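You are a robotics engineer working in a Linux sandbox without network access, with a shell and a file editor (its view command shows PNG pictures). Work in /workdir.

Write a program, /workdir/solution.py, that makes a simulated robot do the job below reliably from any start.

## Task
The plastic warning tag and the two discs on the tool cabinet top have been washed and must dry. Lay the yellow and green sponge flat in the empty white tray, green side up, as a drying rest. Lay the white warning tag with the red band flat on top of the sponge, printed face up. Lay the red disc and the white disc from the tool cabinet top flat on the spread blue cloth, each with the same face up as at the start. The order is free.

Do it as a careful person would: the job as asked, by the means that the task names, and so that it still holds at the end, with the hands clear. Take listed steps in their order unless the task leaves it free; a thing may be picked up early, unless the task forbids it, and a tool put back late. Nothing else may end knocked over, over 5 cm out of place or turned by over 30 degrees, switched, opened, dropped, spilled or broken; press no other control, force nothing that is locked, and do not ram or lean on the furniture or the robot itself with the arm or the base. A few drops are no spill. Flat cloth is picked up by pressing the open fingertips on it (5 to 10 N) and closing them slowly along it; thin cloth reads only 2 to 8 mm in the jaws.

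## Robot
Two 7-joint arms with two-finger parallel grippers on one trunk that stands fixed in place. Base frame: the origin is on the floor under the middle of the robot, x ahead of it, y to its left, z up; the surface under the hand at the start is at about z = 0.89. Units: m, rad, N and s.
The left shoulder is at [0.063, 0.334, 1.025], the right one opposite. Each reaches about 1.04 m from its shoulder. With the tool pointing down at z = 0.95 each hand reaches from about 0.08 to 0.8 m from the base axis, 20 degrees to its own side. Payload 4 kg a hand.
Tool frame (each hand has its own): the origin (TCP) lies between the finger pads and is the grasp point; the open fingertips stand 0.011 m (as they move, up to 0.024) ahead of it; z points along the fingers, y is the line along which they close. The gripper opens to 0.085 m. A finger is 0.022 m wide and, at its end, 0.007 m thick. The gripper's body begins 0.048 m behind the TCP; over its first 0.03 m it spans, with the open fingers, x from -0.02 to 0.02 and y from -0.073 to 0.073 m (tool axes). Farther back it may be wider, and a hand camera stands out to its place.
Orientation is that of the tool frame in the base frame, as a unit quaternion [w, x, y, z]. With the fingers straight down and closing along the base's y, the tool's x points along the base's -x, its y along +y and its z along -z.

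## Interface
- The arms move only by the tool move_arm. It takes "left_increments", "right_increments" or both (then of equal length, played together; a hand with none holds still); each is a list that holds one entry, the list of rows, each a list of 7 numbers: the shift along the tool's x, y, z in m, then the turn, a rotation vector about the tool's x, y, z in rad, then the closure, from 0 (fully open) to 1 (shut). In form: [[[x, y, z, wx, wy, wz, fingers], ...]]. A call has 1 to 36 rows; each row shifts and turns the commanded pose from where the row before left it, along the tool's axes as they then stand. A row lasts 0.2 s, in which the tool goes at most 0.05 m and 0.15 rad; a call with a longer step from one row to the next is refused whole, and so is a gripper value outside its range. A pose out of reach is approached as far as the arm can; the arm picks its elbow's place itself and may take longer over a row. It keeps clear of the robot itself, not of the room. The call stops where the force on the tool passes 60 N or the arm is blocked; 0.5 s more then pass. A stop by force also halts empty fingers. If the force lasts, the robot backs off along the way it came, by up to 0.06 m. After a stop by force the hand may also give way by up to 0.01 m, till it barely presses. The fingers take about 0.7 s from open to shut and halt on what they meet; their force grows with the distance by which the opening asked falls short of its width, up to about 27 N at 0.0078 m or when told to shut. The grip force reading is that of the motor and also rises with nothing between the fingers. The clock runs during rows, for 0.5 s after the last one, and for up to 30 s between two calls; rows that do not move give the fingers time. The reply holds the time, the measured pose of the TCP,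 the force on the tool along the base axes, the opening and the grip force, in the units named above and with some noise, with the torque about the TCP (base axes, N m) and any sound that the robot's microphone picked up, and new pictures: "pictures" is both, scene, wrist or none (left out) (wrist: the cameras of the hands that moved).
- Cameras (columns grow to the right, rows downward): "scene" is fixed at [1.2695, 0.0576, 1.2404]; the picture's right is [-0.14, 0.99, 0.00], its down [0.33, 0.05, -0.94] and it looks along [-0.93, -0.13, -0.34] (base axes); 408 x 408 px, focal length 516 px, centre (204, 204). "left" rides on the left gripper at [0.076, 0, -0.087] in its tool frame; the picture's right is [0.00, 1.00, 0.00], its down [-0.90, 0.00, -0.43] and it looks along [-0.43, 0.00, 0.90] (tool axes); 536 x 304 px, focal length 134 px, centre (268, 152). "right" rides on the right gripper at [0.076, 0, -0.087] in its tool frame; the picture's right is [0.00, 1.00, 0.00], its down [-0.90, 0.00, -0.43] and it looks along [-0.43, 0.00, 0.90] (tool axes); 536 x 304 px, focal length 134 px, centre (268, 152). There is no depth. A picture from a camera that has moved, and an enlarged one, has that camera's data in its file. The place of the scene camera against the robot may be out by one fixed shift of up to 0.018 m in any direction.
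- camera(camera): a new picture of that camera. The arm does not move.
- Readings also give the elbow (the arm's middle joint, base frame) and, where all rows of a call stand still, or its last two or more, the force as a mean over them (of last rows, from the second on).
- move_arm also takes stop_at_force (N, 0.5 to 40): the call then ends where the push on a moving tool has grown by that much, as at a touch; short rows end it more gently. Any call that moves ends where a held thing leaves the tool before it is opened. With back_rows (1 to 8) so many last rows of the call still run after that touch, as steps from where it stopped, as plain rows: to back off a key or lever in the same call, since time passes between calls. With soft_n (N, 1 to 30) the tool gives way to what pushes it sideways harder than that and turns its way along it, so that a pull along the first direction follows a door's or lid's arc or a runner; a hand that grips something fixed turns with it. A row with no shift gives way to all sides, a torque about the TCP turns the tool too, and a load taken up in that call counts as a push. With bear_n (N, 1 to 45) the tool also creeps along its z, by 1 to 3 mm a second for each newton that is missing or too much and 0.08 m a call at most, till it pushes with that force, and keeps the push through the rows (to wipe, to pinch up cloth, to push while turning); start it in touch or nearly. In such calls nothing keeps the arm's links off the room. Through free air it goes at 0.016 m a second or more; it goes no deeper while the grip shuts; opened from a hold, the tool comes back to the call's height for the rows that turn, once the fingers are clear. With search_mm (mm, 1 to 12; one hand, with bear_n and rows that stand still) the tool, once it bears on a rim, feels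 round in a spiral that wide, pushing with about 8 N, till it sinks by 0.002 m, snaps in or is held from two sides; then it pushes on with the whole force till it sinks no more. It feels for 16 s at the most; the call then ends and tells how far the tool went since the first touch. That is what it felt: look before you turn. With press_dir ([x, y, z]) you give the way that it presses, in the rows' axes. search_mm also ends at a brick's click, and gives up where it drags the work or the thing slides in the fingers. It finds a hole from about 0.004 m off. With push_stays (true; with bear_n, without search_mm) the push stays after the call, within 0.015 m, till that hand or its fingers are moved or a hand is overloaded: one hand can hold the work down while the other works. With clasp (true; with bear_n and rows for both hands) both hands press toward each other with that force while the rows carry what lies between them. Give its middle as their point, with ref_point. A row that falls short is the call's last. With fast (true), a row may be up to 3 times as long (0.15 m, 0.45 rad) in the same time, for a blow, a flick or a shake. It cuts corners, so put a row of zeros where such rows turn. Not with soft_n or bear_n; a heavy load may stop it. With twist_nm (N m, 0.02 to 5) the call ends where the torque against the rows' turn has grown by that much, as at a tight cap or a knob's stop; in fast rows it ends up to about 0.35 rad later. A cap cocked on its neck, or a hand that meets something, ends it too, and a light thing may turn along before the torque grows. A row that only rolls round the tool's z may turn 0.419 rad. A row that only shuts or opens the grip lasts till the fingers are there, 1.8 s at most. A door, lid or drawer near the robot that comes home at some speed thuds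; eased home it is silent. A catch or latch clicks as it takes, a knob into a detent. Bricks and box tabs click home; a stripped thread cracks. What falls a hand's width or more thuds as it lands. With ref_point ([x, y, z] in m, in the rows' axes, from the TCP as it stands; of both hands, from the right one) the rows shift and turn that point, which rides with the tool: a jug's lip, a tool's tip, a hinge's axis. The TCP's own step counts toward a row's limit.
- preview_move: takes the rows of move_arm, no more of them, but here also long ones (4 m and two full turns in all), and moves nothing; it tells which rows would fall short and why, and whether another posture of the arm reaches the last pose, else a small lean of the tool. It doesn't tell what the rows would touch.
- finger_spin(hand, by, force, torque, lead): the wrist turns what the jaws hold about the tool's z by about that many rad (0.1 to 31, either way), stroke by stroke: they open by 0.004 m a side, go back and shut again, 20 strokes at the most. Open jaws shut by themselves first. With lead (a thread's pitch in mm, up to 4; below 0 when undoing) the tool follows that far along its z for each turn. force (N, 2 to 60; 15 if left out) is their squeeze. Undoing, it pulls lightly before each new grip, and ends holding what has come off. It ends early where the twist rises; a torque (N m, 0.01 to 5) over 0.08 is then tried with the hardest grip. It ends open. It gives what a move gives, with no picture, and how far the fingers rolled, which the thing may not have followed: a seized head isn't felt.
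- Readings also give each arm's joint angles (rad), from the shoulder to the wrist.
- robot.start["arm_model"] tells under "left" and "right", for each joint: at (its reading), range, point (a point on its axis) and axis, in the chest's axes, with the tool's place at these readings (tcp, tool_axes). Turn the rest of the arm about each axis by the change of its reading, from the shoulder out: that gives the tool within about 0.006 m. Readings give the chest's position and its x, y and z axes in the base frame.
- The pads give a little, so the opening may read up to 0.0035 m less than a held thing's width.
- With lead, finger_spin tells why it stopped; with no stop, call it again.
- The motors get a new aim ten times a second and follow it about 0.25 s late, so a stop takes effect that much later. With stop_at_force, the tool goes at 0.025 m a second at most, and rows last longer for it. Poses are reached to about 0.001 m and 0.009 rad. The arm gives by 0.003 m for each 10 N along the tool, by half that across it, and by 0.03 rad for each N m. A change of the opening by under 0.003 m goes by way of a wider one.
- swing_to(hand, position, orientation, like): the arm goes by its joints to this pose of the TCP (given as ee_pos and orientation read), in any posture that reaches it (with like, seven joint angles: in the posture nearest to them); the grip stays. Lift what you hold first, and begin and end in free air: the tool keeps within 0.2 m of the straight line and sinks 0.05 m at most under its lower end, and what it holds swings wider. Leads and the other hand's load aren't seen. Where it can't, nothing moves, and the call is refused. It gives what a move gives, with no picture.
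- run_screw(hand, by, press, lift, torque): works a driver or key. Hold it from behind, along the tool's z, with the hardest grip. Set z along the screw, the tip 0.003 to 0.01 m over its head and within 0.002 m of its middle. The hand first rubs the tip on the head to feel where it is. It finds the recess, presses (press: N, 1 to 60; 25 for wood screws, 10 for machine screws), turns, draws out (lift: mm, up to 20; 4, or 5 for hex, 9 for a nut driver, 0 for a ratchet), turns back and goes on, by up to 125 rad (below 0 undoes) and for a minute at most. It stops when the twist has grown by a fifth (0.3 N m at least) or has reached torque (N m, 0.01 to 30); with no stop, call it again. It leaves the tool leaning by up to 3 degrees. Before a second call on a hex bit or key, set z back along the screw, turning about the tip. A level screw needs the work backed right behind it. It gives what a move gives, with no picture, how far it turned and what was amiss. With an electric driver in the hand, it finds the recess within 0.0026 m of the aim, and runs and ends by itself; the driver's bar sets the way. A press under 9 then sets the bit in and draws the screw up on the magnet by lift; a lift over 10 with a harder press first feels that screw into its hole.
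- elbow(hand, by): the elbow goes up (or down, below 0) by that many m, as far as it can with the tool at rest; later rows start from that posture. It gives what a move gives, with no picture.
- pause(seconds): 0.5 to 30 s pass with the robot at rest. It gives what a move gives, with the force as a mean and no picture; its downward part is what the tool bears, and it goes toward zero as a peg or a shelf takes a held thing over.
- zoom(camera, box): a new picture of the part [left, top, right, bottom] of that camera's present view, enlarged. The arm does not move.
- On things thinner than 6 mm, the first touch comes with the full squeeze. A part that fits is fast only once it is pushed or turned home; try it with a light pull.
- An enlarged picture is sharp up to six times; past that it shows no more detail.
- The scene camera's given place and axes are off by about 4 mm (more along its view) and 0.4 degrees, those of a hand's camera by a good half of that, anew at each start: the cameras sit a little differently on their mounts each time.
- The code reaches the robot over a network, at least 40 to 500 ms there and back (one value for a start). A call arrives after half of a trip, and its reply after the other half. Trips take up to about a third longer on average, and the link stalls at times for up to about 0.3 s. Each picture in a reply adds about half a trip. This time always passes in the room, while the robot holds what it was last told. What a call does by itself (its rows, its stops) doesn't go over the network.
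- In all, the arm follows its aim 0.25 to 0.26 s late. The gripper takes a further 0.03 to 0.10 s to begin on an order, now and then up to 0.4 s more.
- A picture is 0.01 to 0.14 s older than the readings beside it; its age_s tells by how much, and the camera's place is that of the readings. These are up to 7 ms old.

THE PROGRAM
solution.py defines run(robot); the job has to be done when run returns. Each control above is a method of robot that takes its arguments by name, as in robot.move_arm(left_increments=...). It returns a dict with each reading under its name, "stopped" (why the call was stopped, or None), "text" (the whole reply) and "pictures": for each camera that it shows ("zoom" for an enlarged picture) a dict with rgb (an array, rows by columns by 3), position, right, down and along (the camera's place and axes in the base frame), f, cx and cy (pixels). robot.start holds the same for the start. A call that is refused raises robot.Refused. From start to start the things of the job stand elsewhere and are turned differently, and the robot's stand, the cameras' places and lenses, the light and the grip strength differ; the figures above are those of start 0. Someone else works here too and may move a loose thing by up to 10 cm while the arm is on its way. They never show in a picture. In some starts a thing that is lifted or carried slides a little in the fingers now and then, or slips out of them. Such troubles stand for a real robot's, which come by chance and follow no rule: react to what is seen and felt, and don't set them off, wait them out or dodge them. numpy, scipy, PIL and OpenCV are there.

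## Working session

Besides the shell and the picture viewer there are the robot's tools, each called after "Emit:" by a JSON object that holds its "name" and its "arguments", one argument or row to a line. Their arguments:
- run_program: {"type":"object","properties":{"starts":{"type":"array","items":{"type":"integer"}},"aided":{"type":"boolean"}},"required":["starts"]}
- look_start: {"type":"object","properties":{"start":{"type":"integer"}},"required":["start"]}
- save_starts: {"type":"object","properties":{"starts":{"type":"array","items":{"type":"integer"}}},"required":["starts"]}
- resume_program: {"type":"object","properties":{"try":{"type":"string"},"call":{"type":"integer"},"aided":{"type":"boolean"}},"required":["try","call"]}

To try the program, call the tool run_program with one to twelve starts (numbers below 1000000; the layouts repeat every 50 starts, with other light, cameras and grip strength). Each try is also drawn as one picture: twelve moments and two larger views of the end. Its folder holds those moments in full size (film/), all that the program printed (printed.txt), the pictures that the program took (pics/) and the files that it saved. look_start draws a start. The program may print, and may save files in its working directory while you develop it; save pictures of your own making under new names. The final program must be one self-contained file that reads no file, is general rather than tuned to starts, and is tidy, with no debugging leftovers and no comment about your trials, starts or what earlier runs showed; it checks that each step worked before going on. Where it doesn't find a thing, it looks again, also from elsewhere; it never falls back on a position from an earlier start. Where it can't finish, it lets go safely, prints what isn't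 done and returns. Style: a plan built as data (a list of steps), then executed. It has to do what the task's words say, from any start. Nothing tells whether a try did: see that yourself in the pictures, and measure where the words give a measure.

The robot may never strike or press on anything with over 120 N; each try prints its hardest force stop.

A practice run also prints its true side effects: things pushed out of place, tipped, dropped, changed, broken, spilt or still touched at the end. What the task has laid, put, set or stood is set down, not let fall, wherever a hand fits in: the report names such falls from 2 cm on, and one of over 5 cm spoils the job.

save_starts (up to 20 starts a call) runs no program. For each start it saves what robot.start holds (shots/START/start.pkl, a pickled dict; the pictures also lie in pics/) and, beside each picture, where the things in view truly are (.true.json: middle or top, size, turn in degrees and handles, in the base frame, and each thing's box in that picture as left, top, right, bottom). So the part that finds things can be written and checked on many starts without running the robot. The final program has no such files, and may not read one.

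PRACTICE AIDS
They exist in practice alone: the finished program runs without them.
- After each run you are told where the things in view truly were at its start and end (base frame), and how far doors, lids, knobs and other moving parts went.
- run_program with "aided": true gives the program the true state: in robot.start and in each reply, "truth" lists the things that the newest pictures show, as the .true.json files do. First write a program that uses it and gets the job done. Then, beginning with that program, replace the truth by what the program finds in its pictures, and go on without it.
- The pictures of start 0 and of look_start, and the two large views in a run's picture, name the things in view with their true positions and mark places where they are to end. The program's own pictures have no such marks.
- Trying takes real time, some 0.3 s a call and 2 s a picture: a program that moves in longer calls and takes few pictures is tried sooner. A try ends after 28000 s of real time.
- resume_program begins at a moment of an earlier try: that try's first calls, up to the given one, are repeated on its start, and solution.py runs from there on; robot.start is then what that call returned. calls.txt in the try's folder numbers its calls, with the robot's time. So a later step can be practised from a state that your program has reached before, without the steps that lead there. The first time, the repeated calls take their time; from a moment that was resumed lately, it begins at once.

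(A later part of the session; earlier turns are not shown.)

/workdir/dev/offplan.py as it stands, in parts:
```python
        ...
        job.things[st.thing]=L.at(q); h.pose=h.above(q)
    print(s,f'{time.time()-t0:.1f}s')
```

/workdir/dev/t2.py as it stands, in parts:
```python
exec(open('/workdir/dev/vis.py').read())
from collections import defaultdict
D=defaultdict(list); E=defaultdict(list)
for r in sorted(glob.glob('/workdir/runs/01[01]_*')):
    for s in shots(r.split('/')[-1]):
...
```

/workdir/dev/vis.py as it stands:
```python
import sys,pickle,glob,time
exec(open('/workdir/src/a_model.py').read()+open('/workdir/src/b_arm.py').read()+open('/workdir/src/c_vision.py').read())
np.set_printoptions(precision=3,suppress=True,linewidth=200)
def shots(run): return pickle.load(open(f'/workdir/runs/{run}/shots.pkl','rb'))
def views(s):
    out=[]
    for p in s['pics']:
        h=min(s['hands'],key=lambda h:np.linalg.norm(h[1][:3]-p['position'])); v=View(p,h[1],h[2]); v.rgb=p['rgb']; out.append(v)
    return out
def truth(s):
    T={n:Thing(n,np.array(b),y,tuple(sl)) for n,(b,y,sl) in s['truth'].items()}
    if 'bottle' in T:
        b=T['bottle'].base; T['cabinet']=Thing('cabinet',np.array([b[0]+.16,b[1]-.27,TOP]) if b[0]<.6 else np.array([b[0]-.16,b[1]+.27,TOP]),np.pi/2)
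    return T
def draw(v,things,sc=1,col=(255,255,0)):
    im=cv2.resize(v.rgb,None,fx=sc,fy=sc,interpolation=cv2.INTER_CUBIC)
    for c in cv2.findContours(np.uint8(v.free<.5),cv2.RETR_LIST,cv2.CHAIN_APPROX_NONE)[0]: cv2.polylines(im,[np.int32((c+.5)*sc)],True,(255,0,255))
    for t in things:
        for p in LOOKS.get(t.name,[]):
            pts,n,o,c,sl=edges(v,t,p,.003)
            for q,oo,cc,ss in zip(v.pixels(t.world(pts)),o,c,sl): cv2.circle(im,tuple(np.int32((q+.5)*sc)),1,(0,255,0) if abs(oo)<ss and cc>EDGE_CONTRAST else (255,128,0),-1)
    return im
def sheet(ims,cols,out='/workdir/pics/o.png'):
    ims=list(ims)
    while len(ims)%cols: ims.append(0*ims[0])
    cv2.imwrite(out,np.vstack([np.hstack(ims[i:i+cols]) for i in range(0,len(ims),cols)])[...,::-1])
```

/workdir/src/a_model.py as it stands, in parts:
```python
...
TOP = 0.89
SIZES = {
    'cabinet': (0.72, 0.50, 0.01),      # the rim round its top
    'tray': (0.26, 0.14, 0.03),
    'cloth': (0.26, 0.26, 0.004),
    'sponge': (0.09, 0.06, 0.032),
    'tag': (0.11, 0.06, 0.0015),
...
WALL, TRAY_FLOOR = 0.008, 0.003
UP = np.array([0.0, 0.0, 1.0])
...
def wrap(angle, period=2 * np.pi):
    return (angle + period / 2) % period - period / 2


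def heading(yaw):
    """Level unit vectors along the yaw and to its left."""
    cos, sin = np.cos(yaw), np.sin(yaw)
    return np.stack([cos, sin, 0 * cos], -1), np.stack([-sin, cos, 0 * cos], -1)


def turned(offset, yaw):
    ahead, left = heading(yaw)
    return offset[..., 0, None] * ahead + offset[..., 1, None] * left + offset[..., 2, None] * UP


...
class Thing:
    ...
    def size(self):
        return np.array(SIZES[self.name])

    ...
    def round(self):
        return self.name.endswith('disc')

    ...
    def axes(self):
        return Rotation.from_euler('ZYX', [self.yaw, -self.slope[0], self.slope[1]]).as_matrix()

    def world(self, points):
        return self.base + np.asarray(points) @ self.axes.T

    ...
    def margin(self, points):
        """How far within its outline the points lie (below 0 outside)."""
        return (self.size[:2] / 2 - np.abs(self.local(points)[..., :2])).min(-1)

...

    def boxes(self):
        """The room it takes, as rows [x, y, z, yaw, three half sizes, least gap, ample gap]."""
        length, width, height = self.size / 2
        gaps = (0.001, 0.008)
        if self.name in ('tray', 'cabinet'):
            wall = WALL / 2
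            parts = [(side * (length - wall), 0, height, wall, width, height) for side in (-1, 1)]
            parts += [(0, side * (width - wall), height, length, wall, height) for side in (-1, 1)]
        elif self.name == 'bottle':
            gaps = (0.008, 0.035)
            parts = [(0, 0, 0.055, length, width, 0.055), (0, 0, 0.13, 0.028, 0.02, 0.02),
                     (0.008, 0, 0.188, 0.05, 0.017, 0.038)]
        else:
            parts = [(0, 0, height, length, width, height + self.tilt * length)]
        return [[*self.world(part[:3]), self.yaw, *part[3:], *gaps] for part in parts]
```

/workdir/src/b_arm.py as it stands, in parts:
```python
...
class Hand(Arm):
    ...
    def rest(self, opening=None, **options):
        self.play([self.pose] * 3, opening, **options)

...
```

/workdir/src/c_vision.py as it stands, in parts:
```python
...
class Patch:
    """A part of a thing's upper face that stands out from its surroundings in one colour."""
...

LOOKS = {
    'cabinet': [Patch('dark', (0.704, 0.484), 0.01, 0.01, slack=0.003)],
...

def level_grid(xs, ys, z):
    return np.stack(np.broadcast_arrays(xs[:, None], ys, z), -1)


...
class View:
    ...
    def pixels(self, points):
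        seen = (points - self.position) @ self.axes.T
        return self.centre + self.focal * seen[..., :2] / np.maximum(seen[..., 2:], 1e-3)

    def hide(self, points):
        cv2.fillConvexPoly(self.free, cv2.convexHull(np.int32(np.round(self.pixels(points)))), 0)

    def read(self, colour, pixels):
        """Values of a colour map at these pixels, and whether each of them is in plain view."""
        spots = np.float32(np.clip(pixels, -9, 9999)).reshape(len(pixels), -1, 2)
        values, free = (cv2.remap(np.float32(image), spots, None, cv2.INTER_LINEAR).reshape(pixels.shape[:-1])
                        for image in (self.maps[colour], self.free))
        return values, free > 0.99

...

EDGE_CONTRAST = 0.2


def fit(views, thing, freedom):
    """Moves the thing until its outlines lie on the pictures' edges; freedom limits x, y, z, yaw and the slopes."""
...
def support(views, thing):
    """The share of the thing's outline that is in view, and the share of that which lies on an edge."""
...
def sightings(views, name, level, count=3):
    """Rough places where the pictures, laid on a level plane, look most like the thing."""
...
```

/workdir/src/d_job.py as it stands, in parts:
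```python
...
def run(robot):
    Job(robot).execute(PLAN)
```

View /workdir/pics/o.png

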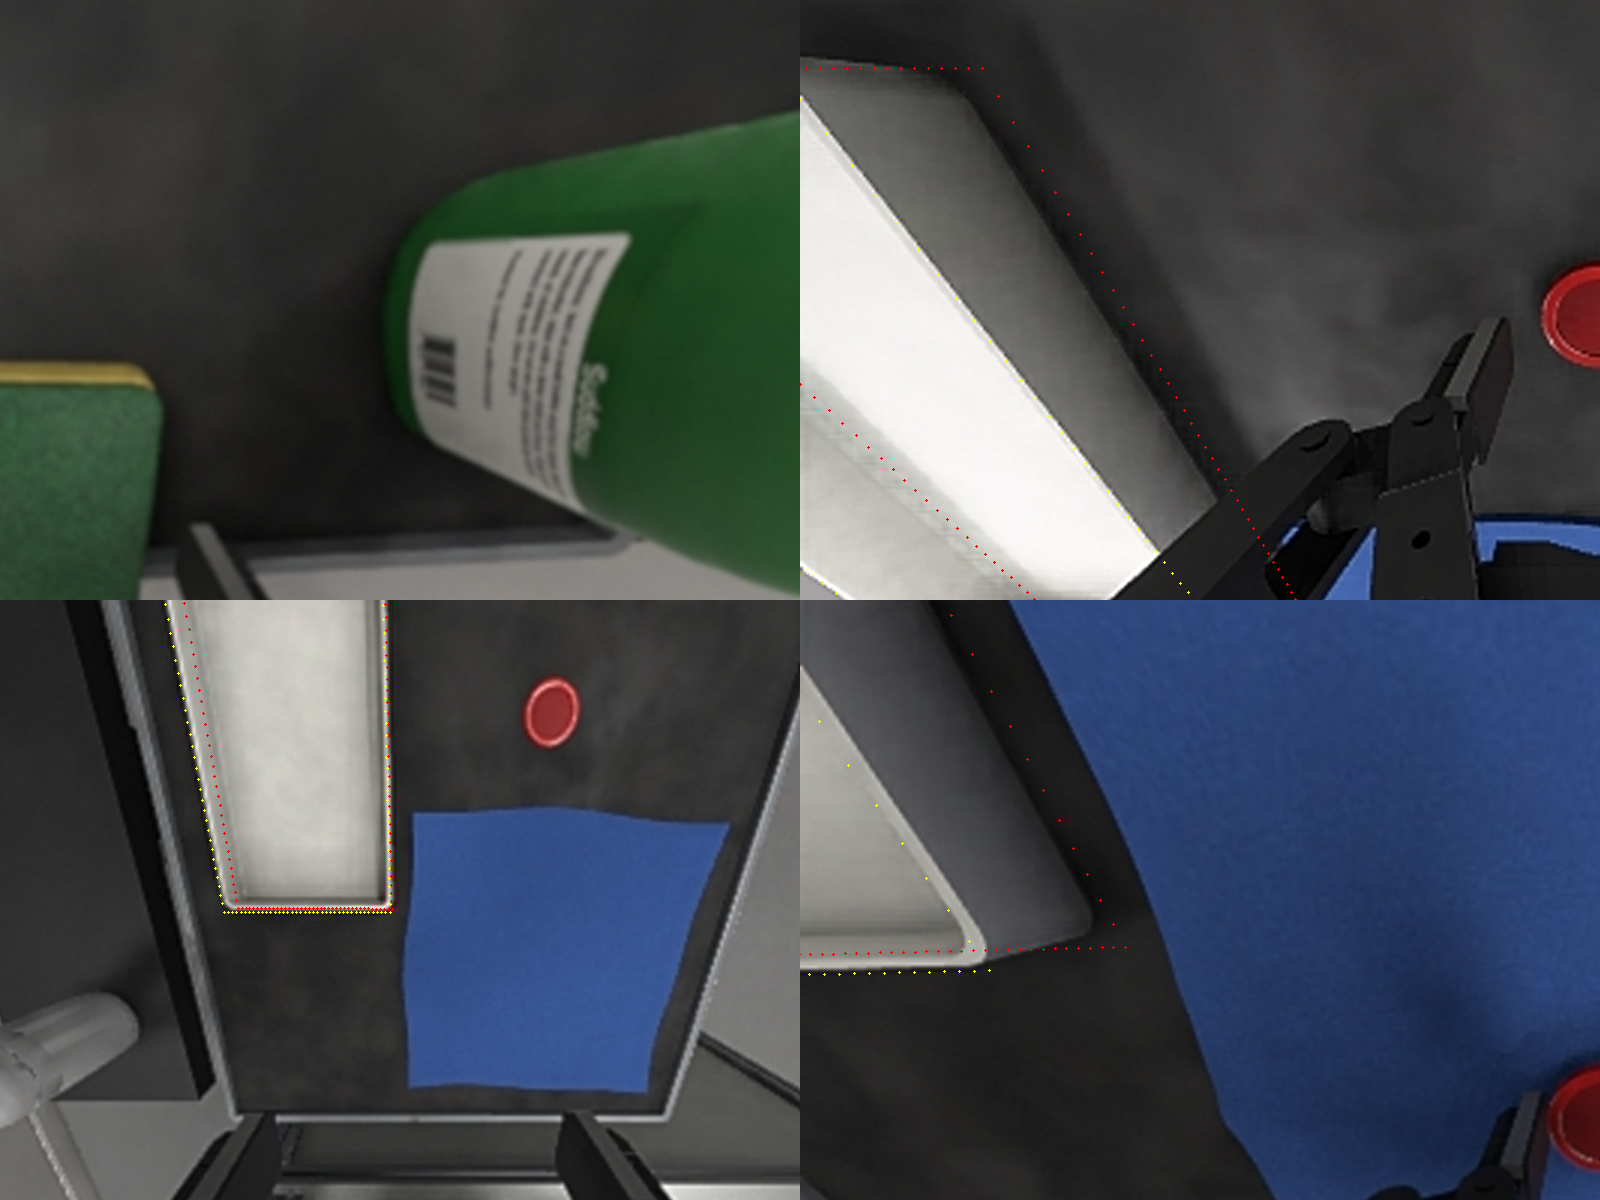

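View /workdir/pics/o2.png

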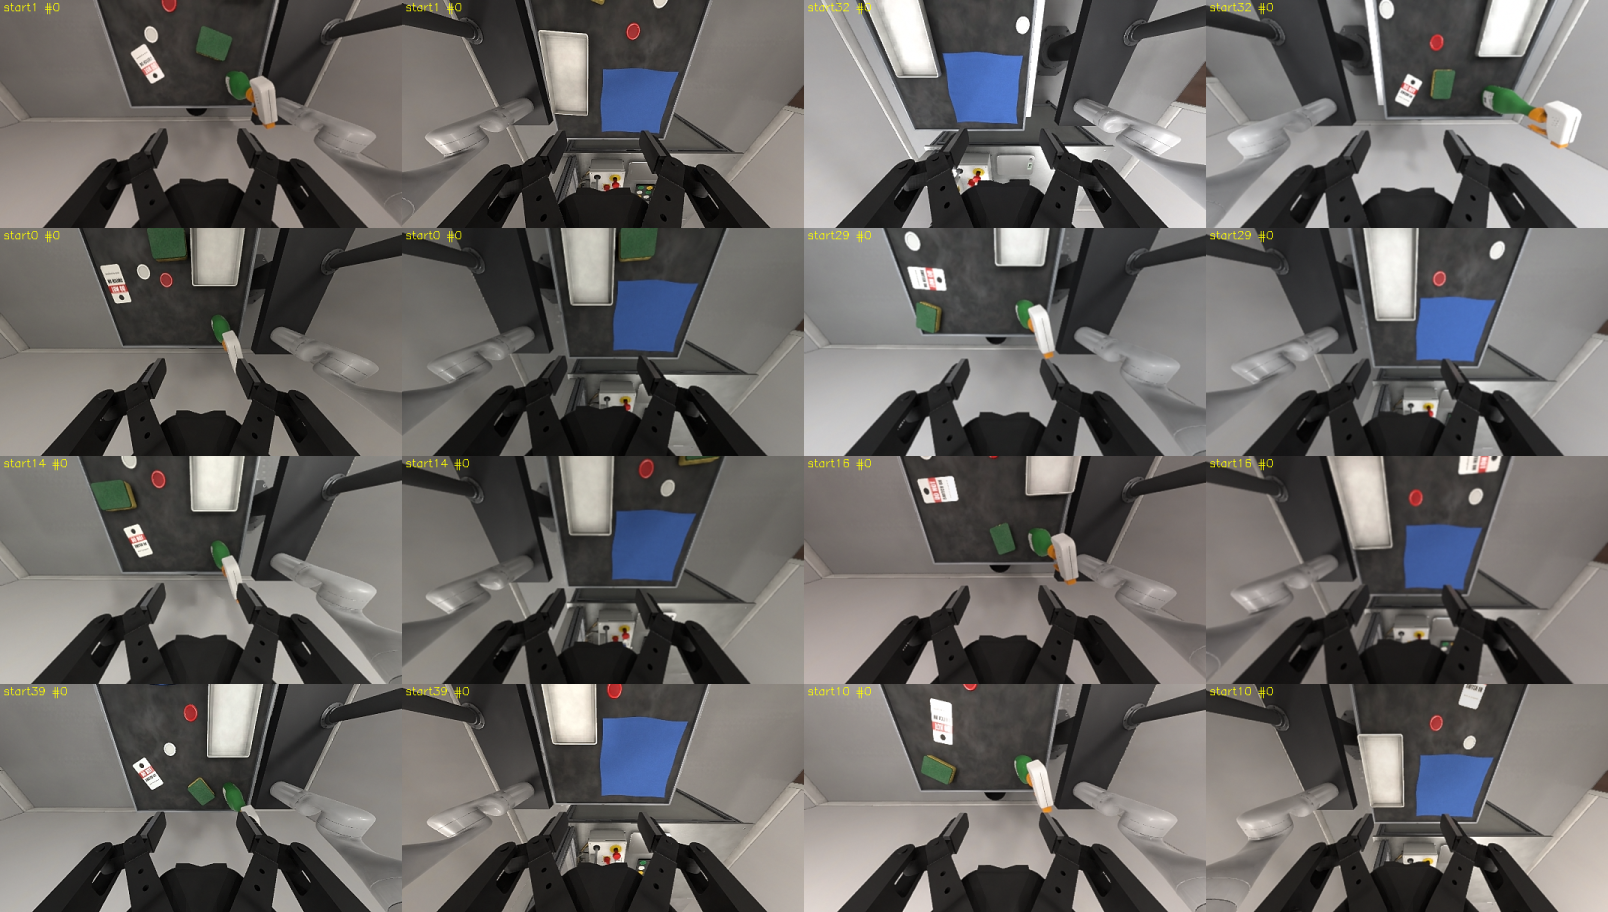

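```bash
cd /workdir && cp -r src /tmp/src_bak1 && python3 - <<'E'
import re
p='src/a_model.py'; s=open(p).read()
old=s[s.index("    def boxes(self):"):]
new='''    def parts(self):
        """The blocks that it is made of, as rows [middle, half sizes] in its own axes."""
        length, width, height = self.size / 2
        if self.name in ('tray', 'cabinet'):
            wall = WALL / 2
            return np.array([(side * (length - wall), 0, height, wall, width, height) for side in (-1, 1)]
                            + [(0, side * (width - wall), height, length, wall, height) for side in (-1, 1)])
        if self.name == 'bottle':
            return np.array([(0, 0, 0.055, length, width, 0.055), (0, 0, 0.13, 0.028, 0.02, 0.02),
                             (0.008, 0, 0.188, 0.05, 0.017, 0.038)])
        return np.array([(0, 0, height, length, width, height)])

    def boxes(self):
        """The room it takes, as rows [x, y, z, yaw, three half sizes, least gap, ample gap]."""
        gaps = (0.008, 0.035) if self.name == 'bottle' else (0.001, 0.008)
        rise = np.abs(self.slope) @ self.size[:2] / 2
        return [[*self.world(part[:3]), self.yaw, *(part[3:] + rise * UP), *gaps] for part in self.parts()]
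'''
s=s.replace(old,new); open(p,'w').write(s)

p='src/c_vision.py'; s=open(p).read()
old=s[s.index("LOOKS = {"):s.index("def level_grid")]
new='''# In the order of looking: what may cover another thing comes before it.
LOOKS = {
    'cabinet': [Patch('dark', (0.698, 0.481), 0.01, 0.01, slack=0.003)],
    'tag': [Patch('red', (0.023, 0.061), 0.0015, 0.0015, shift=0.011),
            Patch('light', (0.111, 0.061), 0.0015, 0.0015),
            Patch('dark', (0.017, 0.017), 0.0015, 0.0015, shift=0.038, round=True)],
    'sponge': [Patch('green', (0.094, 0.064), 0.032, 0.025, slack=0.002)],
    'red disc': [Patch('red', (0.04, 0.04), 0.005, 0.0, round=True)],
    'white disc': [Patch('light', (0.04, 0.04), 0.005, 0.0, round=True)],
    'tray': [Patch('light', (0.26, 0.14), 0.03, 0.03, slack=0.003)],
    'cloth': [Patch('blue', (0.26, 0.26), 0.003, 0.003, slack=0.008)],
}
EDGE_CONTRAST = 0.2
LEAST_SHOWN, LEAST_SUPPORT, SURE_SUPPORT = 0.35, 0.6, 0.85
# How far a fit may move x, y, z, the yaw and the two slopes.
LEVEL = (0.05, 0.05, 1e-5, 0.5, 1e-5, 1e-5)
LOOSE = (0.05, 0.05, 0.02, 0.5, 0.5, 0.5)


def ring(length, width, z):
    return heading(np.arange(8) * np.pi / 4)[0] * [length / 2, width / 2, 0] + z * UP


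BOTTLE_LOOKS = [
    ('green', np.vstack([ring(0.078, 0.048, 0.075), ring(0.078, 0.048, 0.095), ring(0.03, 0.026, 0.14)])),
    ('orange', np.vstack([ring(0.028, 0.028, 0.167), ring(0.008, 0.014, 0.205) + [0.052, 0, 0]])),
    ('light', np.array([(x, y, 0.22) for x in (-0.033, 0.0, 0.036) for y in (-0.011, 0.011)])),
]


'''
s=s.replace(old,new)
s=s.replace('''EDGE_CONTRAST = 0.2


def fit''','''def fit''')
s=s.replace('''    def read(self, colour, pixels):''','''    def hide_behind(self, thing):
        corners = np.array([(x, y, z) for x in (-1, 1) for y in (-1, 1) for z in (-1, 1)])
        for part in thing.parts():
            points = thing.world(part[:3] + corners * (part[3:] + 0.002))
            if np.all((points - self.position) @ self.axes[2] > 0.01):
                self.hide(points)

    def read(self, colour, pixels):''')
s+='''

def find_bottle(views):
    """The spray bottle, by its green body, orange collar and nozzle and white head, if two views show it."""
    def matches(looks, bases, yaw):
        scores = np.zeros((len(views), len(bases)))
        for score, view in zip(scores, views):
            for colour, points in looks:
                values, free = view.read(colour, view.pixels(bases[:, None] + turned(points, yaw)))
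                score += np.mean(np.where(free, np.clip(values, 0, 1), 0.2), axis=1) / len(looks)
        return scores

    axis = [(colour, points[:8].mean(0, keepdims=True)) for colour, points in BOTTLE_LOOKS]
    bases = level_grid(np.arange(0.2, 1.0, 0.006), np.arange(-0.5, 0.5, 0.006), TOP).reshape(-1, 3)
    rough = bases[matches(axis, bases, 0.0).sum(0).argmax()]
    bases = rough + level_grid(np.arange(-0.03, 0.03, 0.002), np.arange(-0.03, 0.03, 0.002), 0.0).reshape(-1, 3)
    yaws = np.arange(0, 2 * np.pi, np.pi / 24)
    scores = np.array([matches(BOTTLE_LOOKS, bases, yaw) for yaw in yaws])
    turn, spot = np.unravel_index(scores.sum(1).argmax(), (len(yaws), len(bases)))
    return Thing('bottle', bases[spot], yaws[turn]) if np.sum(scores[turn, :, spot] > 0.4) >= 2 else None


def lying(thing, known):
    """The thing laid level on whatever is under its middle."""
    bearers = {'tag': ('cloth', 'tray', 'sponge'), 'tray': (), 'cloth': (), 'cabinet': ()}.get(thing.name, ('cloth', 'tray'))
    height = max([TOP] + [known[name].surface for name in bearers if name in known and known[name].margin(thing.base) > 0])
    return Thing(thing.name, np.array([*thing.base[:2], height]), thing.yaw)


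def locate(views, guess, rest):
    """Support and pose of the best fit near the guess; rest gives the pose in which a thing is expected to be borne."""
    def rated(thing, doubt=0.0):
        shown, share = support(views, thing)
        return share - doubt if shown > LEAST_SHOWN else 0.0, thing

    fits = [rated(fit(views, rest(fit(views, guess, LEVEL)), LEVEL))]
    if guess.name in ('tag', 'sponge') and fits[0][0] < SURE_SUPPORT:
        for pitch in (0.0, 0.4, -0.4):
            loose = fit(views, replace(guess, slope=(guess.slope[0] + pitch, guess.slope[1])), LOOSE)
            fits += [rated(loose, 0.1), rated(fit(views, rest(loose), LEVEL))]
    return max(fits, key=lambda rating: rating[0])


def find_things(views, known, held=None):
    """The things that the views show: known ones are followed, the others and moved ones searched for."""
    known, seen = dict(known), {}

    def note(thing):
        known[thing.name] = seen[thing.name] = thing

    def on_cabinet(thing):
        return thing.name == 'cabinet' or 'cabinet' not in known or known['cabinet'].margin(thing.base) > 0

    if len(views) > 1 and (bottle := find_bottle(views)):
        note(bottle)
    if 'bottle' in known:
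        for view in views:
            view.hide_behind(known['bottle'])
    if held:
        share, thing = locate(views, held, lambda thing: replace(held, base=np.r_[thing.base[:2], held.base[2]], yaw=thing.yaw))
        if share > LEAST_SUPPORT:
            note(thing)
        for view in views:
            view.hide_behind(seen.get(held.name, held))
    for name in LOOKS:
        if held and name == held.name:
            continue
        fits = []
        if name in known:
            if support(views, known[name])[0] < LEAST_SHOWN and len(views) == 1:
                continue
            fits.append(locate(views, known[name], lambda thing: lying(thing, known)))
        if not fits or fits[0][0] < SURE_SUPPORT:
            levels = {'tag': (TOP, TOP + 0.018, TOP + 0.035), 'sponge': (TOP, TOP + 0.018)}.get(name, (TOP,))
            for guess in filter(on_cabinet, (guess for level in levels for guess in sightings(views, name, level))):
                share, thing = locate(views, guess, lambda thing: lying(thing, known))
                fits.append((share - 0.05, thing))
        share, thing = max(fits, key=lambda rating: rating[0], default=(0, None))
        if share > LEAST_SUPPORT:
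            note(thing)
            if name in ('tag', 'sponge'):
                for view in views:
                    view.hide_behind(thing)
    return seen
'''
open(p,'w').write(s)
E
cat > dev/t4.py <<'E'
exec(open('/workdir/dev/vis.py').read())
def err(a,b): return f"{((a.base-b.base)*1e3).round(0).astype(int)}{np.degrees(wrap(a.yaw-b.yaw,{'cloth':np.pi/2,'tag':2*np.pi,'bottle':2*np.pi}.get(a.name,np.pi))):.0f}".replace('[ ','[').replace('  ',' ')
for r in sorted(glob.glob('/workdir/runs/01[01]_*')):
    s=shots(r.split('/')[-1])[0]; V=views(s); T=truth(s); t0=time.time()
    seen=find_things(V,{})
    print(r[-8:],f'{time.time()-t0:.1f}s',' '.join(f"{n[:3]}{err(seen[n],T[n]) if n in seen and n in T else '--' if n not in seen else seen[n].base}" for n in SIZES))
E
python3 dev/t4.py; python3 dev/t2.py
```

```text
0_start1 7.6s cab[ 1 -98  0]0 tra[-1 2 0]0 clo[1 0 0]0 spo[-2 -1 0]-0 tag[-3 -1 0]0 red[0 3 0]0 whi[-1 0 0]0 bot--
_start32 6.8s cab[-1 1 0]-0 tra[1 1 0]0 clo[2 -2 0]-0 spo[1 3 0]1 tag[-1 3 0]1 red[-1 5 0]-0 whi-- bot--
_start38 7.2s cab[0 1 0]0 tra[1 -1 0]1 clo[0 2 0]-0 spo[-1 -1 0]0 tag[0 -1 0]-0 red[1 1 0]0 whi[2 -2 0]-0 bot--
1_start0 9.8s cab[-2 2 0]0 tra[-1 1 0]0 clo[0 1 0]-0 spo[-2 2 0]-0 tag[-3 1 0]0 red[-2 1 0]-0 whi[-1 1 0]0 bot--
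_start10 10.3s cab[0 0 0]-0 tra[3 -2 0]-0 clo[0 -3 0]-0 spo[3 -1 0]-0 tag[2 -2 0]-1 red[0 -4 0]0 whi[0 -4 0]0 bot--
_start14 8.3s cab[-3 -6 0]-0 tra[-2 -5 0]-1 clo[-2 -6 0]-0 spo[1 -5 0]-1 tag[0 -6 0]0 red[-1 -5 0]-0 whi[0 -5 0]0 bot--
_start16 9.1s cab[1 1 0]0 tra[0 1 0]-2 clo[1 1 0]0 spo[1 1 0]-0 tag[1 3 0]0 red[0 3 0]-0 whi[3 3 0]0 bot--
_start29 8.4s cab[0 0 0]-0 tra[0 0 0]-0 clo[0 -4 0]-0 spo[1 2 0]0 tag[0 1 0]0 red[-1 -2 0]-0 whi[1 -1 0]0 bot--
_start32 7.1s cab[-1 1 0]-0 tra[1 2 0]0 clo[1 -2 0]-0 spo[1 3 0]1 tag[-1 3 0]1 red[-1 5 0]-0 whi[-1 0 0]0 bot--
_start39 12.5s cab[0 -1 0]-0 tra[0 -1 0]0 clo[1 0 0]-0 spo[-1 -3 0]0 tag[-1 -4 0]0 red[0 -3 0]0 whi[0 -4 0]0 bot--
1_start8 10.0s cab[3 2 0]-0 tra[2 2 0]-0 clo[2 0 0]-0 spo[2 4 -1]-0 tag[4 3 0]-1 red[3 2 0]-0 whi[4 1 0]0 bot--
cabinet 0 far  end  1343 off mm [-2.  -0.5  0.8] contrast [0.52 1.02 1.22]
cabinet 0 far  side  2379 off mm [-1.1  0.   1.2] contrast [0.42 0.96 1.33]
cloth 0 far  end  1879 off mm [-0.8  0.6  4.1] contrast [0.78 0.83 0.9 ]
cloth 0 far  side  1806 off mm [-1.2  1.2  3.3] contrast [0.77 0.83 0.89]
red disc 0 far  o  983 off mm [-0.4  0.2  0.6] contrast [0.92 1.27 1.97]
red disc 0 far  o facing 926 off mm [-0.9  0.1  0.4] contrast [0.9  1.11 1.75]
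red disc 0 near o  712 off mm [-0.4 -0.1  0.3] contrast [0.84 1.01 1.24]
red disc 0 near o facing 492 off mm [-0.5 -0.1  0.2] contrast [0.85 1.02 1.31]
sponge 0 far  end  623 off mm [-1.5 -0.1  0.9] contrast [0.63 0.67 0.72]
sponge 0 far  end facing 561 off mm [-1.5 -0.6  0.5] contrast [0.8  0.92 1.1 ]
sponge 0 far  side  1002 off mm [-0.4  0.1  1.7] contrast [0.62 0.66 0.71]
sponge 0 far  side facing 687 off mm [-1.  -0.4 -0. ] contrast [0.94 1.06 1.16]
sponge 0 near end  881 off mm [-0.9  0.   1.7] contrast [0.41 0.53 0.65]
sponge 0 near end facing 624 off mm [-0.8 -0.2  0.8] contrast [0.77 0.96 1.19]
sponge 0 near side  2166 off mm [-0.1  0.4  1.4] contrast [0.45 0.53 0.63]
sponge 0 near side facing 168 off mm [-0.4 -0.2  0.7] contrast [0.85 0.93 0.99]
tag 0 far  end  3190 off mm [0.2 1.  1.7] contrast [0.37 0.46 0.65]
tag 0 far  side  1206 off mm [0.2 1.6 2.7] contrast [0.65 0.83 1.04]
tag 0 near end  4619 off mm [-0.2  0.1  0.4] contrast [0.55 0.74 0.91]
tag 0 near side  1703 off mm [-0.4  0.1  0.5] contrast [0.7  0.97 1.24]
tag 1 far  end  1453 off mm [-0.2  0.7  1.7] contrast [0.38 1.1  1.19]
tag 1 far  side  2802 off mm [-1.5  0.2  1.1] contrast [0.4  0.74 1.15]
tag 1 near end  1989 off mm [-0.5  0.2  0.9] contrast [0.3  1.01 1.17]
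tag 1 near side  4001 off mm [-0.8 -0.1  0.3] contrast [0.2  0.73 1.12]
tag 2 far  o  1545 off mm [-1.3 -0.8 -0.3] contrast [2.12 2.22 2.37]
tag 2 near o  2169 off mm [-0.3 -0.   0.2] contrast [1.93 2.18 2.36]
tray 0 far  end  1395 off mm [-2.1  0.6  2.1] contrast [0.83 0.93 1.08]
tray 0 far  side  3098 off mm [0.6 1.2 1.9] contrast [0.54 0.84 1.03]
tray 0 near end  628 off mm [-0.1  0.1  1.2] contrast [0.82 0.96 1.11]
tray 0 near side  1248 off mm [-0.2  0.4  1.3] contrast [0.6  0.87 1.06]
white disc 0 far  o  1213 off mm [-1.5 -0.3  0.5] contrast [1.01 1.09 1.21]
white disc 0 far  o facing 1160 off mm [-2.6 -0.8  0.2] contrast [0.83 1.05 1.2 ]
white disc 0 near o  1017 off mm [-0.7 -0.   0.3] contrast [0.77 0.94 1.1 ]
white disc 0 near o facing 691 off mm [-0.9 -0.2  0.2] contrast [0.81 1.01 1.14]
('cabinet', np.False_) 47 rms [1.7 2.4 0.2] max [4.7 8.6 0.5] support [0.9  0.93 0.96]
('cloth', np.False_) 47 rms [1.4 2.3 0.2] max [2.3 5.7 0.4] support [1. 1. 1.]
('red disc', np.False_) 64 rms [2.3 2.6 0. ] max [8.3 5.5 0.1] support [0.82 0.86 1.  ]
('red disc', np.True_) 43 rms [1.5 2.  0. ] max [3.1 4.5 0.1] support [0.93 1.   1.  ]
('sponge', np.False_) 34 rms [1.8 2.9 0.5] max [3.3 5.4 1.3] support [0.99 1.   1.  ]
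('sponge', np.True_) 49 rms [2.  2.1 0.3] max [6.5 4.6 0.7] support [0.85 1.   1.  ]
('tag', np.False_) 51 rms [2.4 3.1 0.8] max [6.3 7.3 3.4] support [0.74 0.82 0.98]
('tag', np.True_) 80 rms [1.5 2.6 0.3] max [3.9 6.1 1. ] support [0.8  0.93 0.98]
('tray', np.False_) 54 rms [1.8 2.2 0.4] max [5.3 5.  1.6] support [0.85 0.85 1.  ]
('tray', np.True_) 39 rms [1.6 3.3 0.3] max [5.  7.8 1.1] support [0.8  0.81 1.  ]
('white disc', np.False_) 73 rms [3.7 2.8 0. ] max [11.8  9.6  0.1] support [0.36 0.47 1.  ]
('white disc', np.True_) 61 rms [2.5 1.6 0. ] max [9.7 4.4 0.1] support [0.54 0.79 1.  ]
```

```bash
cd /workdir && cat > dev/t5.py <<'E'
exec(open('/workdir/dev/vis.py').read())
ims=[]
def crop(v,t,f,sc=8,w=25):
    im=draw(v,[f],sc); q=np.int32(v.pixels(t.base)*sc); im=cv2.copyMakeBorder(im,400,400,400,400,0)
    cv2.circle(im,tuple(q+400),3,(255,0,0),-1)
    return im[q[1]+400-w*sc:q[1]+400+w*sc,q[0]+400-w*sc:q[0]+400+w*sc]
for r in sorted(glob.glob('/workdir/runs/01[01]_*')):
    for k,s in enumerate(shots(r.split('/')[-1])):
        V=views(s); T=truth(s); t=T.get('white disc')
        if not t or t.tilt>.03 or any(h[0]=='white disc' for h in s['held']) or support(V,t)[0]<.8: continue
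        f=fit(V,t,LEVEL); sh=support(V,f)[1]
        if sh<.8 or np.linalg.norm(f.base-t.base)>.007:
            print(r[-11:],k,(f.base-t.base)*1e3,sh)
            ims+=[crop(v,t,f) for v in V if support([v],t)[0]>.3]
sheet(ims[:16],4)
s=shots('010_start1')[0]; V=views(s)
for g in sightings(V,'cabinet',TOP):
    f=fit(V,g,LEVEL); print(g.base,g.yaw,f.base,f.yaw,support(V,f))
print(truth(s)['cabinet'],support(V,truth(s)['cabinet']))
import cProfile,pstats
cProfile.run('find_things(V,{})','/tmp/p'); pstats.Stats('/tmp/p').sort_stats('tottime').print_stats(12)
E
python3 dev/t5.py
```

```text
/010_start1 0 [-0.609 -0.372  0.   ] 0.7380952380952381
/010_start1 3 [ 6.26   3.684 -0.   ] 1.0
/010_start1 4 [ 9.657  4.419 -0.   ] 0.5357142857142857
/010_start1 13 [11.777  0.328 -0.   ] 0.6785714285714286
/010_start1 14 [ 9.509 -0.397 -0.   ] 0.9642857142857143
/010_start1 17 [-0.904 -1.219 -0.   ] 0.4642857142857143
010_start32 0 [-0.866  0.565  0.   ] 0.4727272727272727
010_start38 16 [ 6.47  -2.888 -0.   ] 1.0
/011_start0 15 [ 2.52   0.332 -0.   ] 0.6785714285714286
011_start10 11 [ 6.368  0.627 -0.   ] 0.4642857142857143
011_start14 22 [-0.377 -5.172 -0.   ] 0.6071428571428571
011_start16 2 [ 7.993 -0.117 -0.   ] 0.9285714285714286
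011_start16 14 [ 0.758  1.757 -0.   ] 0.35714285714285715
011_start16 17 [-0.345  1.174 -0.   ] 0.4642857142857143
011_start29 2 [ 2.599 -1.365 -0.   ] 0.5714285714285714
011_start29 17 [ 3.68  -0.516 -0.   ] 0.5357142857142857
011_start32 0 [-0.526 -0.142  0.   ] 0.6981132075471698
011_start32 9 [-0.265 -0.923  0.   ] 0.7058823529411765
011_start32 12 [-0.526 -0.258  0.   ] 0.660377358490566
011_start32 15 [-0.767  0.721  0.   ] 0.5272727272727272
011_start32 18 [-0.453 -0.286  0.   ] 0.6363636363636364
011_start32 19 [-9.655  7.883 -0.   ] 1.0
011_start32 23 [-4.703  9.634 -0.   ] 1.0
011_start32 27 [-0.455 -0.078  0.   ] 0.660377358490566
011_start39 11 [ 1.048 -3.168 -0.   ] 0.7857142857142857
/011_start8 30 [11.1    5.484 -0.   ] 0.75
/011_start8 32 [-3.245 -0.448 -0.   ] 0.7857142857142857
/011_start8 34 [ 7.551  4.603 -0.   ] 1.0
[0.426 0.022 0.89 ] 0.0 [0.431 0.026 0.89 ] 0.003965337794244123 (1.05, np.float64(0.6190476190476191))
[ 0.57 -0.17  0.89] 1.5707963267948966 [ 0.541 -0.178  0.89 ] 1.579235007977251 (0.8875, np.float64(0.7887323943661971))
[ 0.546 -0.494  0.89 ] 1.48352986419518 [ 0.537 -0.481  0.89 ] 1.5506838725351966 (0.4375, np.float64(0.5428571428571428))
Thing(name='cabinet', base=array([ 0.54, -0.08,  0.89]), yaw=1.5707963267948966, slope=(0.0, 0.0)) (0.975, np.float64(0.9743589743589743))
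Mon Dec 21 20:23:18 2026    /tmp/p

         653886 function calls in 13.902 seconds

   Ordered by: internal time
   List reduced from 176 to 12 due to restriction <12>

   ncalls  tottime  percall  cumtime  percall filename:lineno(function)
      425    5.239    0.012    5.239    0.012 {filter2D}
    18012    1.263    0.000    1.263    0.000 <string>:534(pixels)
    12486    1.090    0.000    1.718    0.000 <string>:551(<genexpr>)
     1918    0.793    0.000    4.603    0.002 <string>:561(edges)
    18944    0.621    0.000    0.621    0.000 {method 'reduce' of 'numpy.ufunc' objects}
     8324    0.608    0.000    0.608    0.000 {remap}
     5754    0.367    0.000    1.992    0.000 <string>:580(<genexpr>)
    21522    0.365    0.000    0.688    0.000 <string>:117(world)
       82    0.241    0.003    5.383    0.066 <string>:592(fit)
     3503    0.229    0.000    0.291    0.000 <string>:113(axes)
       40    0.201    0.005    7.105    0.178 <string>:625(sightings)
     4162    0.195    0.000    2.078    0.000 <string>:548(read)
```

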